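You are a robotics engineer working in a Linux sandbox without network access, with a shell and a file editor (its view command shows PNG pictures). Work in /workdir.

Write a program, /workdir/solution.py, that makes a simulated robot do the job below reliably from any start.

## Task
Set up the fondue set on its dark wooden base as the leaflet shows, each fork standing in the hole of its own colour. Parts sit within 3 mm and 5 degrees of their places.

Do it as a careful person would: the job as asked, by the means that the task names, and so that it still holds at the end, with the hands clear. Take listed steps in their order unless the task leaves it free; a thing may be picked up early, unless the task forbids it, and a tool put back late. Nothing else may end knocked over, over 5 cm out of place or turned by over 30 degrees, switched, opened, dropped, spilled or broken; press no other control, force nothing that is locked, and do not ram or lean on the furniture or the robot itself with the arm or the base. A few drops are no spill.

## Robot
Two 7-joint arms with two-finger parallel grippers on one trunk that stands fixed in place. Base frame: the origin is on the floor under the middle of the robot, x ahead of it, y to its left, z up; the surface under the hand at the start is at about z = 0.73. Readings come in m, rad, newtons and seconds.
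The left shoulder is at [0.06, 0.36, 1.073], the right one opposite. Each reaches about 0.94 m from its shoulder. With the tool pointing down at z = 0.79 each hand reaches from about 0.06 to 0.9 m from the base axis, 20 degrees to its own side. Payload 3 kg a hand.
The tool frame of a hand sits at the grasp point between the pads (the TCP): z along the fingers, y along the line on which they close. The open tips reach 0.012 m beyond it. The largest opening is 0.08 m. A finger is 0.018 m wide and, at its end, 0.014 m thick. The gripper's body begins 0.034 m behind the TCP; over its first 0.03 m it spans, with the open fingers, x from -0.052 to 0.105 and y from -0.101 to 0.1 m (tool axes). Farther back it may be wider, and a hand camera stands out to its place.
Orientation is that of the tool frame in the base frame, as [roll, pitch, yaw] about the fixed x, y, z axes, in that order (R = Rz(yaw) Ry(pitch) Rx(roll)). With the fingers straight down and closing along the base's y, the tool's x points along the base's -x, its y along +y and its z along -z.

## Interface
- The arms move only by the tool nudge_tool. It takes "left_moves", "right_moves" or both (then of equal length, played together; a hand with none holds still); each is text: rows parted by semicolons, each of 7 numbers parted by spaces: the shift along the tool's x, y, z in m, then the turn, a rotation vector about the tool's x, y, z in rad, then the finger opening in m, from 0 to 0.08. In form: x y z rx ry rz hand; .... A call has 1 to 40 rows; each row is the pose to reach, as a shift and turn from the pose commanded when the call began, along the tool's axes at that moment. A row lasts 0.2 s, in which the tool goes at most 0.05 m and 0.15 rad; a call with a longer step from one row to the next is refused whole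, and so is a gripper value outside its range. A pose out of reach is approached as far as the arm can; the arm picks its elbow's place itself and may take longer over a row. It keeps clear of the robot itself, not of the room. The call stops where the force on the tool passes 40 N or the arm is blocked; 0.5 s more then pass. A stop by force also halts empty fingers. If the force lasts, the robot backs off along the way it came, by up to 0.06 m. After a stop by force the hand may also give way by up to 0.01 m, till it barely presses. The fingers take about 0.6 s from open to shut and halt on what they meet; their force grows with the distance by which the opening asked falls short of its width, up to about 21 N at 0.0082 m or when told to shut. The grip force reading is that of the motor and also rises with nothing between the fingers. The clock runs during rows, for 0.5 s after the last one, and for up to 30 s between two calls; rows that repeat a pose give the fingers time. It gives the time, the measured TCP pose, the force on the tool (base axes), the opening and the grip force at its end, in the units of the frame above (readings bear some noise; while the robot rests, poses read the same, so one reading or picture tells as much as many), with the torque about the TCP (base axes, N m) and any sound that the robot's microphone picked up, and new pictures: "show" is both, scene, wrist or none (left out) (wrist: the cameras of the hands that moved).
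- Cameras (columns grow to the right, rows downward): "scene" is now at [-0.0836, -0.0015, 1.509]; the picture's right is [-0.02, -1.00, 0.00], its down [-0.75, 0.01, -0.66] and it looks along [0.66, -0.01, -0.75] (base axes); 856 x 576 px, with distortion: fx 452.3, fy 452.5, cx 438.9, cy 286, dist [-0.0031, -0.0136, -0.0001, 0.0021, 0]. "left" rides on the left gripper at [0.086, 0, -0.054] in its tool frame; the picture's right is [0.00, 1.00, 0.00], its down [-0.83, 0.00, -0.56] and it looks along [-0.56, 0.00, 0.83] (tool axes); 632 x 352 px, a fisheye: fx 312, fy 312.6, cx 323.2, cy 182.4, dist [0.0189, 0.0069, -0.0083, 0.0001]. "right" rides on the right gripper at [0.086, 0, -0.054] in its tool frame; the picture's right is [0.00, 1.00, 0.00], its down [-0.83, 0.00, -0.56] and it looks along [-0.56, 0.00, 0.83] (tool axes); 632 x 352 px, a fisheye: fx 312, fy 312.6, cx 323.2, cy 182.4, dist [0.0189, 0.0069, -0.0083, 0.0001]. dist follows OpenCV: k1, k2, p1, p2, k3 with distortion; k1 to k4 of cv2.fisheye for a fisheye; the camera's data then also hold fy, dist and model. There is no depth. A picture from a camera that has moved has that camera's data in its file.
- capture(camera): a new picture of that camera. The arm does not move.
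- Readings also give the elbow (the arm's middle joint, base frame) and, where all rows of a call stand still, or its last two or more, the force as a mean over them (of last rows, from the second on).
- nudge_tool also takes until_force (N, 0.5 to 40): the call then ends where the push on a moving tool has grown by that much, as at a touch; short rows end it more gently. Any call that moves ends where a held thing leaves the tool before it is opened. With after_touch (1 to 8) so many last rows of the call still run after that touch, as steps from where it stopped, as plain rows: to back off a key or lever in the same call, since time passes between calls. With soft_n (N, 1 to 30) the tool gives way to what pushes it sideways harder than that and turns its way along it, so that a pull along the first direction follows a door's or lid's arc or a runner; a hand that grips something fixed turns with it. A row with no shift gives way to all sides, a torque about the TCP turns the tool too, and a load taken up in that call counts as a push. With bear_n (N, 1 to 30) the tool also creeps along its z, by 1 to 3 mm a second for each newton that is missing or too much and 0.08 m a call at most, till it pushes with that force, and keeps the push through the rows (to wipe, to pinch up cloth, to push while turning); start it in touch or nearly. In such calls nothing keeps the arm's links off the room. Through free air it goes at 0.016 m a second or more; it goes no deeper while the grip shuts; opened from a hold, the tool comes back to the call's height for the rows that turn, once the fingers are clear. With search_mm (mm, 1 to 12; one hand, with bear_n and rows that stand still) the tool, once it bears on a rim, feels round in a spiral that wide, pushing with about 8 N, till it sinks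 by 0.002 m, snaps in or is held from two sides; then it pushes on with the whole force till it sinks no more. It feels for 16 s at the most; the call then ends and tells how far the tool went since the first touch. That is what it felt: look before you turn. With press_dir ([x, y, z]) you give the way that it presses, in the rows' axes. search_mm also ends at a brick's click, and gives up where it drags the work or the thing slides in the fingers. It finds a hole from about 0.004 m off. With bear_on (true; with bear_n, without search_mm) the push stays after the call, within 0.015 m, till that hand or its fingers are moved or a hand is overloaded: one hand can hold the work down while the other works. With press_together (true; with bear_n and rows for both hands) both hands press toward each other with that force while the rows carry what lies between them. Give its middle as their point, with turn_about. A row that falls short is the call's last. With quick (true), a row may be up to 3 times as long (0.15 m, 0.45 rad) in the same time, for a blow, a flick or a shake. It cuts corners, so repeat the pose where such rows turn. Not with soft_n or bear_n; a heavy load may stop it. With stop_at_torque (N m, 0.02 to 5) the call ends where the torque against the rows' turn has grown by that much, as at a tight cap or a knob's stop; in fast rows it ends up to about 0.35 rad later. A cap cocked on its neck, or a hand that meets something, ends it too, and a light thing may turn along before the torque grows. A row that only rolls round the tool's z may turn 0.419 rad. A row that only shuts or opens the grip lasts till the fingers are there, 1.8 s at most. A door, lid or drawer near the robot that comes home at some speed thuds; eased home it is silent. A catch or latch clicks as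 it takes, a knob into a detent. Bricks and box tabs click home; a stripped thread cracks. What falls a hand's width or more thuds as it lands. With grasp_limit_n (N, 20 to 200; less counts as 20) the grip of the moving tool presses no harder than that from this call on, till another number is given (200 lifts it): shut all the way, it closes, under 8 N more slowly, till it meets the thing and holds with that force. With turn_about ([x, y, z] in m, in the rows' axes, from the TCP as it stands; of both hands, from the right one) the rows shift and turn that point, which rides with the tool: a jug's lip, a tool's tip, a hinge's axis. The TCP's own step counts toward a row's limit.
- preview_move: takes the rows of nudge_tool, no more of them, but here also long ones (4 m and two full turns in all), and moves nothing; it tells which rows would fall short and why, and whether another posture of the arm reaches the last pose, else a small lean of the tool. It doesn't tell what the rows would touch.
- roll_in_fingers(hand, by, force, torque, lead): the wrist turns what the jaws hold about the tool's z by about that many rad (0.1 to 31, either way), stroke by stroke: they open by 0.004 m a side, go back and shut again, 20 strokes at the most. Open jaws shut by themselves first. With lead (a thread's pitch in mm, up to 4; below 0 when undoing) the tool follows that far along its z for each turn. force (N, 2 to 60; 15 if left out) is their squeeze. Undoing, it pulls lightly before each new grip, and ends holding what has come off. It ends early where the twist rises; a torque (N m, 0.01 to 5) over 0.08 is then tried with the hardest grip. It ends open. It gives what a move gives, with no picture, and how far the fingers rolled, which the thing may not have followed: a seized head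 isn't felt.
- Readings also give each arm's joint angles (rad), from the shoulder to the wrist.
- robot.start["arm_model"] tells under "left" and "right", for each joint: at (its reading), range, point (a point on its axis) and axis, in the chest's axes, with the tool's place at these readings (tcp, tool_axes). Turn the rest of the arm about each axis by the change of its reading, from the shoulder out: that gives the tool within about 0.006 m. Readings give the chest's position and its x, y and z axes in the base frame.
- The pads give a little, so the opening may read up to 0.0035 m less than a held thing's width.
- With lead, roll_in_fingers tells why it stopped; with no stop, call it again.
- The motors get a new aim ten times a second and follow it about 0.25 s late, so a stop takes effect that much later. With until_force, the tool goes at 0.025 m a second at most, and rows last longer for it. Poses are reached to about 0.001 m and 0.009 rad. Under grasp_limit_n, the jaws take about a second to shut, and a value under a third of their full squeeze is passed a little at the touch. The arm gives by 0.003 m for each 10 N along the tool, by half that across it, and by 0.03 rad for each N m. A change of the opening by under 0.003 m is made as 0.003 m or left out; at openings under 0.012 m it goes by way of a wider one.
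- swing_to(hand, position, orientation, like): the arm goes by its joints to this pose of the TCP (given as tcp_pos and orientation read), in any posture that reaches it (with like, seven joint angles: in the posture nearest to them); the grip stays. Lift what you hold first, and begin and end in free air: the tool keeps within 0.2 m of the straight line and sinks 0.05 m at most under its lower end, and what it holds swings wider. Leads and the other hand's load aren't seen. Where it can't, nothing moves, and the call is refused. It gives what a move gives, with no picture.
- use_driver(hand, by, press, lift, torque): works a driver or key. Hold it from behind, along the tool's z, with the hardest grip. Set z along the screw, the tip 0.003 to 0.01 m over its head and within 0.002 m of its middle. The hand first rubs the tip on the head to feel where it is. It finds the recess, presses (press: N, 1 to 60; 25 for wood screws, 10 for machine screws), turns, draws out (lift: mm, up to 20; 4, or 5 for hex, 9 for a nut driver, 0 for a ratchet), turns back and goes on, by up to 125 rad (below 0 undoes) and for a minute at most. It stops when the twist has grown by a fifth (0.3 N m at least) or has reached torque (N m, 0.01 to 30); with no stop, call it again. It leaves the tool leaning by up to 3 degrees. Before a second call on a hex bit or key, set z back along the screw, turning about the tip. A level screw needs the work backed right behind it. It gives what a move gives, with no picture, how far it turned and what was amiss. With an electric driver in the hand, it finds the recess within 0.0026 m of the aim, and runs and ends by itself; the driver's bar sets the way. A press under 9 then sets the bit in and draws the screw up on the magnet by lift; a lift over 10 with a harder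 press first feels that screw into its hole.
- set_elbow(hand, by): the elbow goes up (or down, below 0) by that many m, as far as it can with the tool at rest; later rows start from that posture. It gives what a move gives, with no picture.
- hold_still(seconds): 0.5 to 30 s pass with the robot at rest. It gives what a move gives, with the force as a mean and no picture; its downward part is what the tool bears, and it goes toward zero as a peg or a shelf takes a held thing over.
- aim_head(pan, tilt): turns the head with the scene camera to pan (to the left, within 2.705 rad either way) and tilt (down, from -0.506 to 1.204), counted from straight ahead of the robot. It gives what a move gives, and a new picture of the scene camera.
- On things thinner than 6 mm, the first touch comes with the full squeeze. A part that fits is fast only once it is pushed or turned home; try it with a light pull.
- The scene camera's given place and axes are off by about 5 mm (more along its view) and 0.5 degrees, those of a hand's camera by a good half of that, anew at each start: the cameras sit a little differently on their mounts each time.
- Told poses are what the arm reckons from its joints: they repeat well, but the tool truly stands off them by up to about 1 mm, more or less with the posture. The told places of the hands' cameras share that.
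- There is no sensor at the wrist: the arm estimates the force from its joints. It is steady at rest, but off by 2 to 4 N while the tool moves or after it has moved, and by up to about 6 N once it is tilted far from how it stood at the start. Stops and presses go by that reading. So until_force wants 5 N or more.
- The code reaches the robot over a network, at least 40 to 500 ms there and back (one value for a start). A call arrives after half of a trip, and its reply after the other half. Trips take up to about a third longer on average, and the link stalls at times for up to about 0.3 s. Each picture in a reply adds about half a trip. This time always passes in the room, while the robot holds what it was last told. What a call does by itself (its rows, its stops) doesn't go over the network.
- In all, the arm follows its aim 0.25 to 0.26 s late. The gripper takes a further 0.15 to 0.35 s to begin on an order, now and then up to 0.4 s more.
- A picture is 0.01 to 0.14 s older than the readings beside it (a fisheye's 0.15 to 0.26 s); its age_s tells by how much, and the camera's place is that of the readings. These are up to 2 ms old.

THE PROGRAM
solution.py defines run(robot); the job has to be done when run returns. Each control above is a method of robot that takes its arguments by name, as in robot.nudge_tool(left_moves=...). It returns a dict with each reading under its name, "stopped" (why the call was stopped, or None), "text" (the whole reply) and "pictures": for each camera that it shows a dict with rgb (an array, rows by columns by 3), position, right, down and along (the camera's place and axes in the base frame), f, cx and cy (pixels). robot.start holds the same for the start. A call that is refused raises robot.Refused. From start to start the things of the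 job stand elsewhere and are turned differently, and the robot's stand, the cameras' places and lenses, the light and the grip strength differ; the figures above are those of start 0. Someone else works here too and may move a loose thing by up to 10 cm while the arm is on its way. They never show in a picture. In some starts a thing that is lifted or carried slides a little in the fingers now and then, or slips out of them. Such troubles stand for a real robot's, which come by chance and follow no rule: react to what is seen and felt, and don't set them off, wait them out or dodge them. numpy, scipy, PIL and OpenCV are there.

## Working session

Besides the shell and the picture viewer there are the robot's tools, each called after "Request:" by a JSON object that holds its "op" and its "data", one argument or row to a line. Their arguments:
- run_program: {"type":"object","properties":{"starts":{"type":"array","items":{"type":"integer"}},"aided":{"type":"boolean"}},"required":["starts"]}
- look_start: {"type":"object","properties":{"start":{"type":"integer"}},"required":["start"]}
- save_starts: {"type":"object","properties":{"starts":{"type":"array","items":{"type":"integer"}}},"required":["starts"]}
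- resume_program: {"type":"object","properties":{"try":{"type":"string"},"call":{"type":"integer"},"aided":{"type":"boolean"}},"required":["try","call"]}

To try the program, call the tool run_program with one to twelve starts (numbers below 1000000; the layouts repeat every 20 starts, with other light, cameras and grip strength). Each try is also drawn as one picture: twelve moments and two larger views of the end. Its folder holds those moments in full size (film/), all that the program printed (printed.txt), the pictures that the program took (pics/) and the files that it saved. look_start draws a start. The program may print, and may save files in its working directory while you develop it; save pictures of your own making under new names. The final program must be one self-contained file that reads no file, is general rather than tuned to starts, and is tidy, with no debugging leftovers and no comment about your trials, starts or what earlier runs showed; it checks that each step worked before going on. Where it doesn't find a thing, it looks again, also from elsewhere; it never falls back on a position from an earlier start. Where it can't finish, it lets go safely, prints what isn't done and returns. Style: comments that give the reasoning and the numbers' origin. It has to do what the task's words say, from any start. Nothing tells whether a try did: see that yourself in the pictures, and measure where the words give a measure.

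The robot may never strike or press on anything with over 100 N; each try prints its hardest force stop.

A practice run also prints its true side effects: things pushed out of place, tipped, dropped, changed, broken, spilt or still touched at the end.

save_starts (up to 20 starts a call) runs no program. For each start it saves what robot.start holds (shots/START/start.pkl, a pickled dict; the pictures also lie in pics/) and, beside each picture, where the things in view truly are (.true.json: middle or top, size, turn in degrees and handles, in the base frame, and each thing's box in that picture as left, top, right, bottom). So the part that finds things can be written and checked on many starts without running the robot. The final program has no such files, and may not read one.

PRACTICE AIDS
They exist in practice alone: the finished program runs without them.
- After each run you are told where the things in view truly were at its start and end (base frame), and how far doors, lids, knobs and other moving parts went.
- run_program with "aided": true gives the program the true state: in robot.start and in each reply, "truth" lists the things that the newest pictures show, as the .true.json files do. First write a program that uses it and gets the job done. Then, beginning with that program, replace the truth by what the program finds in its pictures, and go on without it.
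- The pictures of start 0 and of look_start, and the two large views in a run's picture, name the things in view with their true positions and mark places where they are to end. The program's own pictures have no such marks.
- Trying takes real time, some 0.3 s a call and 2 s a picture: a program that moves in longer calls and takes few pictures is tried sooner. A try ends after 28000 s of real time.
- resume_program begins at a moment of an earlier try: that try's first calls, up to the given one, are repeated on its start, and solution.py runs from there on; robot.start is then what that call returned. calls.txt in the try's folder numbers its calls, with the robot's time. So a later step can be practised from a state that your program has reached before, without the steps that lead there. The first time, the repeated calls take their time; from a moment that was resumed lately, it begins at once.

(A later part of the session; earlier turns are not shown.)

```bash
cd /workdir && ls -la . src dev && wc -l src/*
```

```text
.:
total 144
drwxr-xr-x 11 agent agent  4096 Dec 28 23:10 .
drwxr-xr-x 22 root  root   4096 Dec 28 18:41 ..
drwxr-xr-x  2 agent agent  4096 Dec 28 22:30 __pycache__
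drwxr-xr-x  2 agent agent  4096 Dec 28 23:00 dev
drwxr-xr-x  2 agent agent  4096 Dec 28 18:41 pics
drwxr-xr-x 21 agent agent  4096 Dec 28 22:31 runs
drwxr-xr-x 42 agent agent  4096 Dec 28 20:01 shots
-rw-r--r--  1 agent agent 91241 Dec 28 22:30 solution.py
drwxr-xr-x  2 agent agent  4096 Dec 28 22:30 src
drwxr-xr-x  2 agent agent  4096 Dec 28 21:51 src_ctx5
drwxr-xr-x  2 agent agent  4096 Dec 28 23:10 src_ctx6
drwxr-xr-x  3 agent agent  4096 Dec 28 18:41 start0
-rw-r--r--  1 agent agent   921 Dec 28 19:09 tools_truth.py

dev:
total 120
drwxr-xr-x  2 agent agent 4096 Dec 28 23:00 .
drwxr-xr-x 11 agent agent 4096 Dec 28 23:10 ..
-rw-r--r--  1 agent agent 7381 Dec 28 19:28 aided1.py
-rwxr-xr-x  1 agent agent  241 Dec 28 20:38 build.sh
-rw-r--r--  1 agent agent 2230 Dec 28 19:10 cam.py
-rw-r--r--  1 agent agent 1881 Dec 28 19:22 geo_base.py
-rw-r--r--  1 agent agent 2895 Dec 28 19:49 geo_fingers.py
-rw-r--r--  1 agent agent 2759 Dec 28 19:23 geo_parts.py
-rw-r--r--  1 agent agent 1244 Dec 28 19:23 geo_view.py
-rw-r--r--  1 agent agent 5339 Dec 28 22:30 harness.py
-rw-r--r--  1 agent agent 4996 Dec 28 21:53 lib.py
-rw-r--r--  1 agent agent 1559 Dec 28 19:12 lib0.py
-rw-r--r--  1 agent agent  533 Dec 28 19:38 logmont.py
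-rw-r--r--  1 agent agent  567 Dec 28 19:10 mont.py
-rw-r--r--  1 agent agent 1119 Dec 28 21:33 potdata.py
-rw-r--r--  1 agent agent 2463 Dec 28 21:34 shapefit.py
-rwxr-xr-x  1 agent agent  313 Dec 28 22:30 show.sh
-rw-r--r--  1 agent agent  717 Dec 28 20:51 t_dead.py
-rw-r--r--  1 agent agent  909 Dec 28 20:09 t_find.py
-rw-r--r--  1 agent agent  882 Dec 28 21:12 t_fork.py
-rw-r--r--  1 agent agent 2128 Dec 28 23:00 t_fork2.py
-rw-r--r--  1 agent agent 1753 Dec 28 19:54 t_outl.py
-rw-r--r--  1 agent agent 1331 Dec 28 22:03 t_parts.py
-rw-r--r--  1 agent agent 2207 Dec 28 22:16 t_plan.py
-rw-r--r--  1 agent agent 1440 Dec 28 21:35 t_pot.py
-rw-r--r--  1 agent agent  922 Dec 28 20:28 t_wrist.py
-rw-r--r--  1 agent agent  392 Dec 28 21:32 v.py

src:
total 108
drwxr-xr-x  2 agent agent  4096 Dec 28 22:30 .
drwxr-xr-x 11 agent agent  4096 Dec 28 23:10 ..
-rw-r--r--  1 agent agent 20014 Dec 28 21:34 10_core.py
-rw-r--r--  1 agent agent 13781 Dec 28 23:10 20_space.py
-rw-r--r--  1 agent agent 18068 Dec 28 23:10 30_kit.py
-rw-r--r--  1 agent agent 13322 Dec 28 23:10 40_table.py
-rw-r--r--  1 agent agent  7875 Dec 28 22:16 50_moves.py
-rw-r--r--  1 agent agent 19897 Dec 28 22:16 60_job.py
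  445 src/10_core.py
  269 src/20_space.py
  376 src/30_kit.py
  250 src/40_table.py
  151 src/50_moves.py
  402 src/60_job.py
 1893 total
```

```bash
cd /workdir && cat src/10_core.py src/20_space.py
```

```text
import copy
import itertools

import cv2
import numpy as np
from scipy.optimize import linear_sum_assignment
from scipy.spatial.transform import Rotation

X, Y, Z = np.eye(3)


# ---------------------------------------------------------------------------------------------
# Poses
# ---------------------------------------------------------------------------------------------

def unit(v):
    v = np.asarray(v, float)
    return v / (np.linalg.norm(v, axis=-1, keepdims=True) + 1e-12)


def rot(vector):
    """Rotation matrix of a rotation vector."""
    return cv2.Rodrigues(np.asarray(vector, float))[0]


def rotvec(matrix):
    return Rotation.from_matrix(matrix).as_rotvec()


def wrap(angle, period=2 * np.pi):
    return (angle + period / 2) % period - period / 2


def heading(angle):
    return np.array([np.cos(angle), np.sin(angle), 0.0])


def swing(a, b):
    """The smallest rotation that takes direction a to direction b."""
    axis = np.cross(a, b)
    return rot(unit(axis) * np.arctan2(np.linalg.norm(axis), np.dot(a, b)))


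class Pose:
    """A rigid placement: `a @ b` chains two, `a(points)` carries points into a's parent frame."""

    def __init__(self, p=(0, 0, 0), R=None):
        self.p = np.array(p, float)
        self.R = np.eye(3) if R is None else np.array(R, float)

    def __matmul__(self, other):
        return Pose(self.p + self.R @ other.p, self.R @ other.R)

    def __call__(self, points):
        return np.asarray(points, float) @ self.R.T + self.p

    def inv(self):
        return Pose(-self.R.T @ self.p, self.R.T)

    def shifted(self, by):
        return Pose(self.p + by, self.R)

    def stepped(self, x):
        """Shifted by x[:3] and turned about its own origin by x[3:], both in its own axes."""
        return self @ Pose(x[:3], rot(x[3:6]))

    def toward(self, other, share):
        return Pose(self.p + share * (other.p - self.p),
                    self.R @ rot(share * rotvec(self.R.T @ other.R)))

    @property
    def axis(self):
        return self.R[:, 2]

    @property
    def tilt(self):
        return np.arccos(np.clip(self.R[2, 2], -1, 1))

    @property
    def yaw(self):
        level = swing(self.axis, Z) @ self.R
        return np.arctan2(level[1, 0], level[0, 0])


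def upright(p, yaw=0.0):
    return Pose(p, rot(yaw * Z))


def carried(points, p, R):
    """Points (n, 3) placed at each of many poses (p, R)."""
    turned = np.matmul(points.astype(np.float32), np.swapaxes(R, -1, -2).astype(np.float32))
    return turned + p[..., None, :].astype(np.float32)


def grid(*spans):
    """All points of a grid about zero; each span is (half of its length, step)."""
    ticks = [np.arange(-round(half / step), round(half / step) + 1) * step for half, step in spans]
    return np.stack(np.meshgrid(*ticks, indexing="ij"), -1)


def ring_points(radius, z, count, at=(0, 0)):
    angles = (np.arange(count) + 0.5) * 2 * np.pi / count
    return np.column_stack([at[0] + radius * np.cos(angles), at[1] + radius * np.sin(angles),
                            np.full(count, z)])


class Solid:
    """A body made of tubes about its z axis (inner radius, outer radius, bottom, top) and of
    boxes (low corner, high corner)."""

    def __init__(self, tubes=(), boxes=()):
        self.tubes = np.array(tubes, float).reshape(-1, 4)
        self.boxes = np.array(boxes, float).reshape(-1, 2, 3)

    def points(self, gap):
        """Points on its faces, at most `gap` apart."""
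        def ticks(a, b):
            return np.linspace(a, b, int(np.ceil((b - a) / gap)) + 1)

        found = []
        for inner, outer, z0, z1 in self.tubes:
            levels = [(r, z) for r in ticks(inner, outer) for z in (z0, z1)]
            levels += [(r, z) for r in (inner, outer) if r for z in ticks(z0, z1)[1:-1]]
            found += [ring_points(r, z, int(2 * np.pi * r / gap) + 1) for r, z in levels]
        for box, flat in itertools.product(self.boxes, range(3)):
            spans = [box[:, i] if i == flat else ticks(*box[:, i]) for i in range(3)]
            found.append(np.stack(np.meshgrid(*spans), -1).reshape(-1, 3))
        return np.concatenate(found)

    def hides(self, points, eye, skin=0.0005):
        """Whether the lines from `points` to `eye` pass deeper than `skin` through the body."""
        p = points[:, None]
        d = eye - p + 1e-12
        a, b = (self.boxes[:, 0] + skin - p) / d, (self.boxes[:, 1] - skin - p) / d
        in_box = np.maximum(np.minimum(a, b).max(-1), 0) < np.minimum(np.maximum(a, b).min(-1), 1)
        inner, outer, z0, z1 = self.tubes.T
        a, b = (z0 + skin - p[..., 2]) / d[..., 2], (z1 - skin - p[..., 2]) / d[..., 2]
        enter, leave = np.maximum(np.minimum(a, b), 0), np.minimum(np.maximum(a, b), 1)
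        closest = -np.sum(p[..., :2] * d[..., :2], -1) / np.sum(d[..., :2] ** 2, -1)
        first, last, least = (np.hypot(p[..., 0] + t * d[..., 0], p[..., 1] + t * d[..., 1])
                              for t in (enter, leave, np.clip(closest, enter, leave)))
        in_tube = (enter < leave) & (least < outer - skin) & (np.maximum(first, last) > inner + skin)
        return in_box.any(1) | in_tube.any(1)


# ---------------------------------------------------------------------------------------------
# Pictures, and fitting models to their edges
# ---------------------------------------------------------------------------------------------

class View:
    """A picture with its lens, its camera's pose (axes: right, down, along) and the placed
    solids that may stand in the line of sight."""

    def __init__(self, picture):
        self.rgb = np.asarray(picture["rgb"], np.float32)
        self.smooth = cv2.GaussianBlur(self.rgb, (0, 0), 0.7)
        self.focal = np.array([picture["f"], picture.get("fy", picture["f"])], float)
        self.centre = np.array([picture["cx"], picture["cy"]], float)
        self.dist = np.array(picture.get("dist", np.zeros(5)), float)
        self.fisheye = picture.get("model") == "fisheye"
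        axes = np.column_stack([picture["right"], picture["down"], picture["along"]])
        u, _, vt = np.linalg.svd(axes)
        self.pose = Pose(picture["position"], u @ vt)
        self.arm = None
        self.screens = []

    def behind(self, screens):
        view = copy.copy(self)
        view.screens = self.screens + screens
        return view

    def project(self, points):
        local = (np.asarray(points) - self.pose.p) @ self.pose.R
        x, y, z = local[..., 0], local[..., 1], local[..., 2]
        k = self.dist
        if self.fisheye:
            r = np.hypot(x, y) + 1e-12
            t = np.minimum(np.arctan2(r, z), 1.6)
            t2 = t * t
            s = t * (1 + t2 * (k[0] + t2 * (k[1] + t2 * (k[2] + t2 * k[3])))) / r
            u, v = x * s, y * s
        else:
            z = np.maximum(z, 1e-3)
            x, y = x / z, y / z
            r2 = np.minimum(x * x + y * y, 2.5)
            s = 1 + r2 * (k[0] + r2 * (k[1] + r2 * k[4]))
            u = x * s + 2 * k[2] * x * y + k[3] * (r2 + 2 * x * x)
            v = y * s + k[2] * (r2 + 2 * y * y) + 2 * k[3] * x * y
        return np.stack([u, v], -1) * self.focal + self.centre

    def read(self, pixels):
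        """The colours at these pixel positions, interpolated."""
        flat = np.asarray(pixels, np.float32).reshape(-1, 2)
        padded = np.zeros(((len(flat) // 1024 + 1) * 1024, 2), np.float32)
        padded[:len(flat)] = flat
        out = cv2.remap(self.smooth, padded.reshape(-1, 1024, 2), None, cv2.INTER_LINEAR,
                        borderMode=cv2.BORDER_REPLICATE)
        return out.reshape(-1, 3)[:len(flat)].reshape(np.shape(pixels)[:-1] + (3,))

    def frames(self, pixels):
        """Which pixels lie in the picture; a fisheye's corners are black from 1.1 f on."""
        size = np.array(self.rgb.shape[1::-1])
        inside = np.all((pixels > 3) & (pixels < size - 4), -1)
        if self.fisheye:
            inside &= np.linalg.norm(pixels - self.centre, axis=-1) < 1.1 * self.focal[0]
        return inside

    def sees(self, points):
        seen = self.frames(self.project(points))
        for pose, solid in self.screens:
            inverse = pose.inv()
            seen[seen] = ~solid.hides(inverse(points[seen]), inverse(self.pose.p))
        return seen

    def colours(self, points):
        """The colours of those points that are in sight."""
        return self.read(self.project(points[self.sees(points)]))


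# An edge's contrast is the colour weighting that rises from its inner side to its outer side.
ANY = np.zeros(3)
DARK_INSIDE = np.ones(3) / np.sqrt(3)
BRIGHT_INSIDE = -DARK_INSIDE


class Edges:
    """Sample points on a model's edges, each with its tangent, outward direction and contrast."""

    FIELDS = ("points", "tangents", "outward", "contrast")

    def __init__(self, points, tangents, outward, contrast=ANY):
        self.points = np.asarray(points, float)
        self.tangents, self.outward, self.contrast = (
            np.broadcast_to(a, self.points.shape) for a in (tangents, outward, contrast))

    @staticmethod
    def join(pieces):
        return Edges(*(np.concatenate([getattr(piece, name) for piece in pieces])
                       for name in Edges.FIELDS))

    def only(self, keep):
        return Edges(*(getattr(self, name)[keep] for name in self.FIELDS))

    def placed(self, pose):
        return Edges(pose(self.points), self.tangents @ pose.R.T, self.outward @ pose.R.T,
                     self.contrast)


def circle(radius, z, contrast=ANY, count=48, at=(0, 0)):
    outward = ring_points(1, 0, count)
    return Edges(ring_points(radius, z, count, at), np.cross(Z, outward), outward, contrast)


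def line(a, b, outward, contrast=ANY, count=12):
    a, b = np.array(a, float), np.array(b, float)
    return Edges(np.linspace(a, b, count), unit(b - a), outward, contrast)


def flanks(radius, z0, z1, eye, contrast=ANY, count=12):
    """The two outlines of a cylinder about the z axis, as seen from the point `eye`."""
    bearing = np.arctan2(eye[1], eye[0])
    spread = np.arccos(min(radius / max(np.hypot(eye[0], eye[1]), 1e-6), 1.0))
    sides = [heading(bearing + sign * spread) for sign in (1, -1)]
    return Edges.join([line(radius * s + z0 * Z, radius * s + z1 * Z, s, contrast,
                            count if spread > 0.3 else 0) for s in sides])


def rim(radius, z, wall, face, eye, contrast=ANY, crease=None, count=48):
    """Where a round wall (1: it faces outward, -1: inward) meets a flat face (1: up, -1: down).

    Where just one of the two is seen, the rim stands against the background with `contrast`;
    where both are, it is a crease, which counts only if its contrast (from face to wall) is given.
    """
    ring = circle(radius, z, count=count)
    sight = eye - ring.points
    wall_seen, face_seen = wall * np.sum(ring.outward * sight, 1) > 0, face * sight[:, 2] > 0
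    both = (wall_seen & face_seen)[:, None]
    edges = Edges(ring.points, ring.tangents, wall * ring.outward + np.where(both, -face, face) * Z,
                  np.where(both, ANY if crease is None else crease, contrast))
    return edges.only((wall_seen != face_seen) | (both[:, 0] & (crease is not None)))


def fillet(radius, z, face, rounding, eye, contrast=ANY, count=48):
    """The outline of a rounded edge between an outer wall and a face (1: up, -1: down)."""
    ring = circle(radius - rounding, z - face * rounding, count=count)
    sight = eye - ring.points
    out, up = np.sum(ring.outward * sight, 1), face * sight[:, 2]
    # The angle, from the wall's normal toward the face's, at which the line of sight grazes it.
    graze = np.arccos(np.minimum(rounding / np.hypot(out, up), 1))
    angle = wrap(np.arctan2(up, out) + np.where(out > up, graze, -graze))[:, None]
    normals = np.cos(angle) * ring.outward + np.sin(angle) * face * Z
    edges = Edges(ring.points + rounding * normals, unit(np.cross(normals, sight)), normals, contrast)
    return edges.only((angle[:, 0] > 0) & (angle[:, 0] < np.pi / 2))


def box_outline(low, high, eye, contrast=ANY, gap=0.004, rounding=0.0):
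    """The edges of a box that stand against the background; they may be rounded."""
    low, high, axes = np.add(low, rounding), np.subtract(high, rounding), np.eye(3)
    pieces = []
    for i, j, k in ((0, 1, 2), (1, 2, 0), (2, 0, 1)):
        for sj, sk in itertools.product((-1, 1), repeat=2):
            corner = sj * axes[j] + sk * axes[k]
            middle = (low + high + corner * (high - low)) / 2
            if (sj * (eye - middle)[j] > 0) != (sk * (eye - middle)[k] > 0):
                outward = unit(np.cross(axes[i], eye - middle))
                outward *= np.sign(outward @ corner)
                middle, half = middle + rounding * outward, (high - low)[i] / 2
                pieces.append(line(middle - half * axes[i], middle + half * axes[i], outward,
                                   contrast, int(2 * half / gap) + 1))
    return Edges.join(pieces)


def edges_in_sight(view, outline, pose):
    """The model's edges that the view can see at this pose (in the model's frame), their
    normals in the picture, and their share of all the edges that face the camera."""
    edges = outline(pose.inv()(view.pose.p))
    seen = view.sees(pose(edges.points))
    edges = edges.only(seen)
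    placed = edges.placed(pose)
    pixels = view.project(placed.points)
    along = unit(view.project(placed.points + 1e-4 * placed.tangents) - pixels)
    normals = np.column_stack([along[:, 1], -along[:, 0]])
    out = view.project(placed.points + 1e-4 * placed.outward) - pixels
    normals *= np.where(np.sum(normals * out, 1) < 0, -1, 1)[:, None]
    return edges, normals, seen.sum() / max(len(seen), 1)


def edge_rise(inner, outer, contrast):
    """The step between the colours on an edge's two sides (..., 3), and the same as a share of
    their brightness. That makes an edge in the shade count like one in the light; the 25 grey
    levels added keep the grain of dark areas from counting."""
    step = outer - inner
    rise = np.where(contrast.any(-1), np.einsum("...c,...c", step, contrast),
                    np.sqrt(np.einsum("...c,...c", step, step)))
    return rise, rise / ((outer + inner) @ np.full(3, 1 / 6) + 25)


def score_edges(view, pixels, normals, contrast, gap):
    """From 0 to 1, how well sets of edge points (..., n, 2) lie within `gap` pixels of edges."""
    _, strength = edge_rise(view.read(pixels - gap * normals), view.read(pixels + gap * normals),
                            contrast)
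    found = np.tanh(np.maximum(strength, 0) / 0.4) * view.frames(pixels)
    return found.sum(-1) / max(len(normals), 1)


def match_edges(view, pixels, normals, contrast, reach):
    """Looks for each edge point up to `reach` pixels along its normal. Gives the pixels found
    and a weight from 0 (nothing there) to 1 (a clear edge)."""
    along = np.column_stack([-normals[:, 1], normals[:, 0]])
    steps = np.arange(-np.ceil(reach) - 1.5, np.ceil(reach) + 1.6, 0.5)
< truncated lines 351-426 >
...ges, and its best is refined beside the guess itself."""
    view, random, count, kept = views[0], np.random.default_rng(0), 500, 40
    best = np.zeros((1, 6))
    for round_, gap in enumerate((4, 4, 3, 3, 2, 2, 1.5, 1.5)):
        edges, normals, _ = edges_in_sight(view, outline, guess.at(best[0] * (round_ > 3)))
        some = slice(None, None, len(normals) // 100 + 1)
        if round_:
            a, b, c = best[random.integers(len(best), size=(3, count))]
            x = a + random.random((count, 1)) * (b - c) * 0.7
            x += random.normal(size=x.shape) * guess.sigma * 0.15 * 0.7 ** round_
        else:
            x = random.normal(size=(3 * count, 6)) * guess.sigma
        x = np.concatenate([best, x])
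        points = carried(guess.relative(edges.points[some]), x[:, :3],
                         Rotation.from_rotvec(x[:, 3:]).as_matrix())
        scores = score_edges(view, view.project(guess.frame(points)), normals[some],
                             edges.contrast[some], gap) - 0.003 * guess.oddness(x)
        best = x[np.argsort(-scores)[:kept]]
    fits = [refine(views, outline, guess, x) for x in (None, best[0])]
    return max(fits, key=lambda fit: fit.merit)


# ---------------------------------------------------------------------------------------------
# The hands, and the room that they need
# ---------------------------------------------------------------------------------------------

def fingers(opening):
    """Pad, slanted shank and root of both fingers, in the tool frame."""
    half = opening / 2
    left = [((-0.009, half, -0.012), (0.009, half + 0.014, 0.012)),
            ((-0.010, half + 0.002, -0.021), (0.010, half + 0.021, -0.012)),
            ((-0.010, half + 0.008, -0.034), (0.010, half + 0.027, -0.021))]
    return Solid(boxes=left + [((a[0], -b[1], a[2]), (b[0], -a[1], b[2])) for a, b in left])


def pad_outline(opening):
    """Edges of the black pads and of their white shanks, as the hand camera sees them. The sizes
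    were fitted to pictures of many cameras, whose mounts' errors average out."""
    front, top, tip, seam, back = 0.00875, -0.00595, 0.009, 0.0092, 0.0141
    pieces = []
    for mirror in ((1, 1, 1), (1, -1, 1)):
        for a, b, outward, contrast, count in (
                ((front, seam, top + 0.002), (front, seam, tip - 0.002), Y, DARK_INSIDE, 14),
                ((0.007, seam - 0.001, top), (-0.007, seam - 0.001, top), Y, DARK_INSIDE, 10),
                ((front, 0.001, tip), (front, seam - 0.001, tip), Z, DARK_INSIDE, 8),
                ((front, seam + 0.001, tip), (front, back - 0.001, tip), Z, ANY, 3),
                ((front, 0.002, top), (front, seam - 0.001, top), -Z, ANY, 6),
                ((front, back, top + 0.004), (front, back, tip - 0.002), Y, ANY, 10)):
            a, b = (np.add(p, opening / 2 * Y) * mirror for p in (a, b))
            pieces.append(line(a, b, outward * mirror, contrast, count))
    return Edges.join(pieces)


# The hand in its tool frame, measured in side views: the body; then the box on its back, the
# camera, its strut, and the arm's last link.
PALM = ((-0.024, -0.103, -0.112), (0.024, 0.103, -0.034))
HAND = Solid([(0.046, 0.046, -0.20, -0.107)],
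             [PALM, ((-0.053, -0.018, -0.082), (-0.025, 0.018, -0.040)),
              ((0.078, -0.017, -0.082), (0.112, 0.017, -0.046)),
              ((0.024, -0.007, -0.098), (0.078, 0.007, -0.070))])
HAND_SKIN = HAND.points(0.014)
# The hand camera's nominal place on the tool: it looks 34.2 degrees back toward the fingers.
CAMERA_MOUNT = Pose((0.086, 0, -0.054), rot(-0.5971 * Y) @ rot(np.pi / 2 * Z))

# The clearance that is ample, (sideways, below). The wrist's is large because the arm picks its
# elbow's place itself, which moves the wrist by a few cm.
AMPLE_FINGERS, AMPLE_HAND, AMPLE_WRIST = (0.0075, 0.003), (0.02, 0.012), (0.04, 0.04)
AMPLE_UNDER_WAY = (0.015, 0.015)


class HeightMap:
    """How high the things on the table stand at each place. The hand always comes from above,
    so whatever is under a thing's top counts as solid. `clutter` is a second such map, of things
    whose heights are only guessed."""

    CELL = 0.0025
    ORIGIN = np.array([0.0, -1.0])
    SHAPE = (520, 800)

    def __init__(self, level, clutter=None):
        self.heights = np.full(self.SHAPE, level, np.float32)
        self.clutter = clutter or self
        self.grown = {}

    @classmethod
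    def places(cls, z):
        xy = np.moveaxis(np.indices(cls.SHAPE), 0, -1) * cls.CELL + cls.ORIGIN
        return np.dstack([xy, np.full(cls.SHAPE, z)])

    @classmethod
    def cells(cls, points):
        return tuple(np.clip(((points[..., i] - float(cls.ORIGIN[i])) / cls.CELL + 0.5)
                             .astype(np.int32), 0, cls.SHAPE[i] - 1) for i in range(2))

    def add(self, points):
        """Raises the map to these surface points, which lie closer together than its cells."""
        np.maximum.at(self.heights, self.cells(points), points[:, 2].astype(np.float32))
        self.grown = {}

    def within(self, margin):
        """The map of the greatest heights within `margin`."""
        radius = int(round(margin / self.CELL))
        if radius not in self.grown:
            disc = cv2.getStructuringElement(cv2.MORPH_ELLIPSE, (2 * radius + 1,) * 2)
            self.grown[radius] = cv2.dilate(self.heights, disc)
        return self.grown[radius]

    def gap(self, points, margin=0.0):
        """How far each set of points (..., n, 3) stands above everything within `margin`."""
        return np.min(points[..., 2] - self.within(margin)[self.cells(points)], -1)

    def room(self, points, ample):
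        """Clearance of each set of points as a share of `ample`: 1 at most, and below 0 where
        they are inside something."""
        cells, (sideways, below) = self.cells(points), ample
        gaps = {share: np.min(points[..., 2] - self.within(share * sideways)[cells], -1)
                for share in (0.33, 0.67, 1.0)}
        return np.max([np.minimum(share, gap / below) for share, gap in gaps.items()], 0)


# ---------------------------------------------------------------------------------------------
# The arms
# ---------------------------------------------------------------------------------------------

DOWN = np.diag([-1.0, 1.0, -1.0])
FULL_OPENING = 0.08
# Lengths from the arm model: TCP to the wrist's level, the wrist's sideways step, shoulder to
# elbow, elbow to wrist, and the angle by which the forearm's axis misses the elbow.
WRIST_BACK, WRIST_STEP, UPPER_ARM, FOREARM, FOREARM_SKEW = 0.207, 0.088, 0.3266, 0.3928, 0.2116
LONGEST_REACH = 0.708           # 11 mm short of the stretched arm
# Wrist and forearm, as the head camera shows them, are covered by balls of 52 mm radius. Their
# centres: (along the wrist's hinge toward the other arm, back along the forearm).
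WRIST_BALLS = ((0, 0), (0.04, 0), (0.08, 0), (0.075, 0.06), (0.055, 0.12), (0.02, 0.18), (0, 0.24))
WRIST_DOME = 0.052 * np.concatenate([ring_points(np.sin(t), -np.cos(t), count)
                                     for t, count in ((0, 1), (0.5, 6), (1.0, 10), (1.5, 12))])


def tool_turn(yaw, lean=0.0):
    """Fingers down, camera behind them when seen along `yaw`; lean tips them away from it."""
    return rot(yaw * Z) @ rot(-lean * Y) @ DOWN


class Posture:
    """Where wrist and forearm stand for tool poses (p, R), with the elbow up."""

    def __init__(self, arm, p, R):
        z = R[..., 2]
        hub = p - WRIST_BACK * z
        outward = unit((hub - arm.shoulder) * [1, 1, 0])
        forearm = unit(outward - 0.5 * Z)
        for _ in range(4):
            step = unit(forearm - np.sum(forearm * z, -1, keepdims=True) * z)
            wrist = hub - WRIST_STEP * step
            reach = np.linalg.norm(wrist - arm.shoulder, axis=-1, keepdims=True)
            ahead = (wrist - arm.shoulder) / reach
            up = unit(Z - ahead[..., 2:] * ahead)
            cosine = (FOREARM ** 2 + reach ** 2 - UPPER_ARM ** 2) / (2 * FOREARM * reach)
            slope = np.arccos(np.clip(cosine, -1, 1)) + FOREARM_SKEW
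            forearm = np.cos(slope) * ahead - np.sin(slope) * up
        self.wrist, self.forearm, self.reach = wrist, forearm, reach[..., 0]
        self.hinge = -arm.mirror * np.cross(z, step)
        bend = (np.arccos(np.clip(np.sum(forearm * z, -1), -1, 1))
                * np.sign(np.sum(step * outward, -1)))
        # The last joint reads 0 with the camera toward the wrist; the two arms are mirrored.
        roll = arm.mirror * np.arctan2(np.sum(step * R[..., 1], -1), -np.sum(step * R[..., 0], -1))
        middle, half_range = np.mean(arm.roll_range), np.ptp(arm.roll_range) / 2
        self.roll = middle + wrap(roll - middle)
        # 1 is comfortable and 0 the limit: of the arm's length, of folding it (0.26 m), of the
        # wrist coming straight (its two rolls then line up), and of the last joint's range.
        self.ease = np.minimum.reduce([
            (LONGEST_REACH - self.reach) / 0.03, (self.reach - 0.26) / 0.04,
            (bend - 0.25) / 0.2, (half_range - 0.25 - np.abs(self.roll - middle)) / 0.2,
            np.ones_like(self.reach)])

    def skin(self):
        """Points on the underside of the wrist and of the forearm's last 0.24 m."""
        centres = [self.wrist + a * self.hinge - b * self.forearm for a, b in WRIST_BALLS]
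        points = np.stack(centres, -2)[..., None, :] + WRIST_DOME
        return points.reshape(*self.reach.shape, len(centres) * len(WRIST_DOME), 3).astype(np.float32)


def straight(poses, stride):
    """Rows that lead from pose to pose in even steps of at most `stride` m, or 5 rad for each m
    of it."""
    efforts = np.cumsum([0] + [max(np.linalg.norm(b.p - a.p), 1e-9,
                                   np.linalg.norm(rotvec(a.R.T @ b.R)) / 5) / stride
                               for a, b in zip(poses, poses[1:])])
    marks = np.interp(np.linspace(0, efforts[-1], int(efforts[-1]) + 2)[1:-1], efforts,
                      np.arange(len(poses)))
    return [poses[int(mark)].toward(poses[int(mark) + 1], mark % 1) for mark in marks] + [poses[-1]]


class Trouble(Exception):
    """Something did not go as planned; the text says what."""


class Arm:
    """One arm with its hand camera. Every move is reckoned from the measured pose, so that the
    small steady gap between that and the commanded one drops out."""

    def __init__(self, robot, side):
        self.robot, self.side = robot, side
        self.mirror = -1 if side == "left" else 1
        start = robot.start
        model = start["arm_model"][side]
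        self.shoulder = np.add(start["chest position"], model["point"][0])
        self.roll_range = model["range"][6]
        self.take_readings(start)
        self.opening = FULL_OPENING
        self.mount_error, self.mount_support = Pose(), 0.0

    def take_readings(self, reply):
        self.reply = reply
        angles = reply[self.side + "_orientation"]
        self.pose = Pose(reply[self.side + "_tcp_pos"],
                         Rotation.from_euler("xyz", angles).as_matrix())
        self.width = reply[self.side + "_gripper_width"]

    def run(self, poses, show=False, **options):
        """Plays these poses as rows. Tells whether a touch that was asked for ended them."""
        origin = self.pose
        while poses:
            steps = [origin.inv() @ pose for pose in poses[:40]]
            turns = [rotvec(step.R) for step in steps]
            # A rotation vector flips at half a turn, so a call ends well before that.
            count = next((i for i, t in enumerate(turns) if np.linalg.norm(t) > 2.6), len(turns))
            rows = [" ".join(f"{v:.6f}" for v in (*step.p, *turn, self.opening))
                    for step, turn in zip(steps[:count], turns)]
            if show and count == len(poses):
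                options["show"] = "wrist"
            try:
                reply = self.robot.nudge_tool(**{self.side + "_moves": ";".join(rows)}, **options)
            except self.robot.Refused as refusal:
                raise Trouble(f"a move was refused: {refusal}") from refusal
            self.take_readings(reply)
            stopped = reply["stopped"] or ""
            if "as much as was asked" in stopped or "it sank" in stopped:
                return True
            if stopped or "out of reach" in reply["text"]:
                raise Trouble(stopped or f"the {self.side} arm fell short")
            origin, poses = poses[count - 1], poses[count:]
        return False

    def glide(self, goal, stride=0.015, show=False, **options):
        """A straight move at `stride` m a row. The arm follows 0.25 s late and a picture is as
        much older again, so two rows that stand still come before one."""
        return self.run(straight([self.pose, goal], stride) + [goal] * (2 * show), show, **options)

    def set_opening(self, opening):
        if opening != self.opening:
            self.opening = opening
            self.run([self.pose] * 3)

    def holds(self, part):
        return self.opening == 0 and part.widths[0] < self.width < part.widths[1]

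    def view(self):
        """The hand camera's picture, from the last reply if it came with one."""
        picture = self.reply.get("pictures", {}).get(self.side)
        if picture is None:
            picture = self.robot.capture(camera=self.side)["pictures"][self.side]
        view = View(picture)
        self.pose = view.pose @ CAMERA_MOUNT.inv()
        view.pose, view.arm = view.pose @ self.mount_error, self
        view.screens = [(self.pose, fingers(self.width)), (self.pose, Solid(boxes=[PALM]))]
        return view

    def calibrate(self):
        """Finds how the camera sits on its mount from where it sees the wide open fingers, whose
        place is known. The try in which most of their outline agreed is kept."""
        view, pads = self.view(), pad_outline(self.width)
        view.pose, view.screens = CAMERA_MOUNT, []
        # The mount is off by some 3 mm and 0.25 degrees, and more along the line of sight.
        guess = Guess(Pose(), [0.003, 0.003, 0.004, 0.004, 0.004, 0.004], CAMERA_MOUNT)
        fit = search([view], lambda eye: pads, guess)
        if fit.support > self.mount_support:
            self.mount_error = CAMERA_MOUNT.inv() @ fit.pose.inv() @ CAMERA_MOUNT
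            self.mount_support = fit.support

    def score(self, heights, p, R, opening):
        """How well the arm can stand at many tool poses: the least of its ease and of the
        clearances of fingers, hand and wrist, each 1 where ample."""
        score = Posture(self, p, R).ease
        for skin, ample in ((fingers(opening).points(0.007), AMPLE_FINGERS),
                            (HAND_SKIN, AMPLE_HAND), (None, AMPLE_WRIST)):
            ok = score > 0
            points = Posture(self, p[ok], R[ok]).skin() if skin is None else carried(skin, p[ok], R[ok])
            score[ok] = np.minimum(score[ok], heights.room(points, ample))
        return score
```

```bash
cd /workdir && sed -n 345,430p src/10_core.py
```

```text
def match_edges(view, pixels, normals, contrast, reach):
    """Looks for each edge point up to `reach` pixels along its normal. Gives the pixels found
    and a weight from 0 (nothing there) to 1 (a clear edge)."""
    along = np.column_stack([-normals[:, 1], normals[:, 0]])
    steps = np.arange(-np.ceil(reach) - 1.5, np.ceil(reach) + 1.6, 0.5)
    probes = pixels[:, None] + steps[None, :, None] * normals[:, None]
    profile = np.mean([view.read(probes + s * along[:, None]) for s in (-1, 0, 1)], 0)
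    rise, strength = edge_rise(profile[:, :-4], profile[:, 4:], contrast[:, None])
    steps, left, mid, right = steps[3:-3], rise[:, :-2], rise[:, 1:-1], rise[:, 2:]
    peaks = np.where((mid >= left) & (mid > right), np.maximum(strength[:, 1:-1], 0), 0)
    best = np.argmax(np.sqrt(peaks) * np.exp(-0.5 * (steps / reach) ** 2), 1)
    rows = np.arange(len(pixels))
    a, b, c = left[rows, best], mid[rows, best], right[rows, best]
    offset = steps[best] + 0.5 * np.clip(0.5 * (a - c) / (a - 2 * b + c - 1e-9), -0.5, 0.5)
    return pixels + offset[:, None] * normals, np.clip((peaks[rows, best] - 0.04) / 0.12, 0, 1)


class Fit:
    """A fitted pose, the share of its visible edges that were found in place (support), the
    share that was visible, and a merit that also counts against straying from the guess."""

    def __init__(self, pose, support, in_view, oddness):
        self.pose, self.support, self.in_view = pose, support, in_view
        self.merit = support * min(in_view / 0.3, 1) - 0.004 * oddness


class Guess:
    """A pose and how far it may be off: three shifts and three turns (0 for what is known), in
    the axes and about the origin of `frame`, which is the pose itself if left out."""

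    def __init__(self, pose, sigma, frame=None):
        self.frame = frame or pose
        self.relative = self.frame.inv() @ pose
        self.sigma = np.asarray(sigma, float)
        self.free = np.flatnonzero(self.sigma)

    def at(self, x):
        return self.frame.stepped(x) @ self.relative

    def oddness(self, x):
        return np.sum((x[..., self.free] / self.sigma[self.free]) ** 2, -1)


def refine(views, outline, guess, x=None, reaches=(4, 2.5, 2, 1.5)):
    """Moves a model from guess.at(x) until its edges lie on those of the pictures.

    outline(eye) gives the model's edges in its own frame for a camera at `eye` in that frame.
    """
    x = np.zeros(6) if x is None else x.copy()
    free, sigma = guess.free, guess.sigma[guess.free]
    for reach in reaches:
        pose, matches, weights, shares = guess.at(x), [], [], []
        for view in views:
            edges, normals, share = edges_in_sight(view, outline, pose)
            found, weight = match_edges(view, view.project(pose(edges.points)), normals,
                                        edges.contrast, reach)
            matches.append((view, edges.points, found, normals))
            weights.append(weight)
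            shares.append(share)

        def misses(x):
            pose = guess.at(x)
            return np.concatenate([np.sum((view.project(pose(points)) - found) * normals, 1)
                                   for view, points, found, normals in matches])

        weight, miss = np.concatenate(weights), misses(x)
        slopes = np.column_stack([(misses(x + 1e-5 * np.eye(6)[i]) - miss) / 1e-5 for i in free])
        step = np.zeros(len(free))
        for scale in (reach / 2, reach / 3, reach / 4, reach / 4):
            # Neighbouring points share their errors, so each counts as good to one pixel only.
            w = weight / (1 + ((miss + slopes @ step) / scale) ** 2) ** 2
            step = -np.linalg.solve(slopes.T @ (w[:, None] * slopes) + np.diag(sigma ** -2.0),
                                    slopes.T @ (w * miss) + x[free] / sigma ** 2)
        x[free] += step
    support = np.sum(weight * (np.abs(misses(x)) < 1.0)) / max(len(weight), 1)
    return Fit(guess.at(x), support, max(shares), guess.oddness(x))


def search(views, outline, guess):
    """Like refine, for a guess that may be many pixels off: a population of poses drawn from
    it is bred toward the first view's edges, and its best is refined beside the guess itself."""
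    view, random, count, kept = views[0], np.random.default_rng(0), 500, 40
    best = np.zeros((1, 6))
    for round_, gap in enumerate((4, 4, 3, 3, 2, 2, 1.5, 1.5)):
        edges, normals, _ = edges_in_sight(view, outline, guess.at(best[0] * (round_ > 3)))
```

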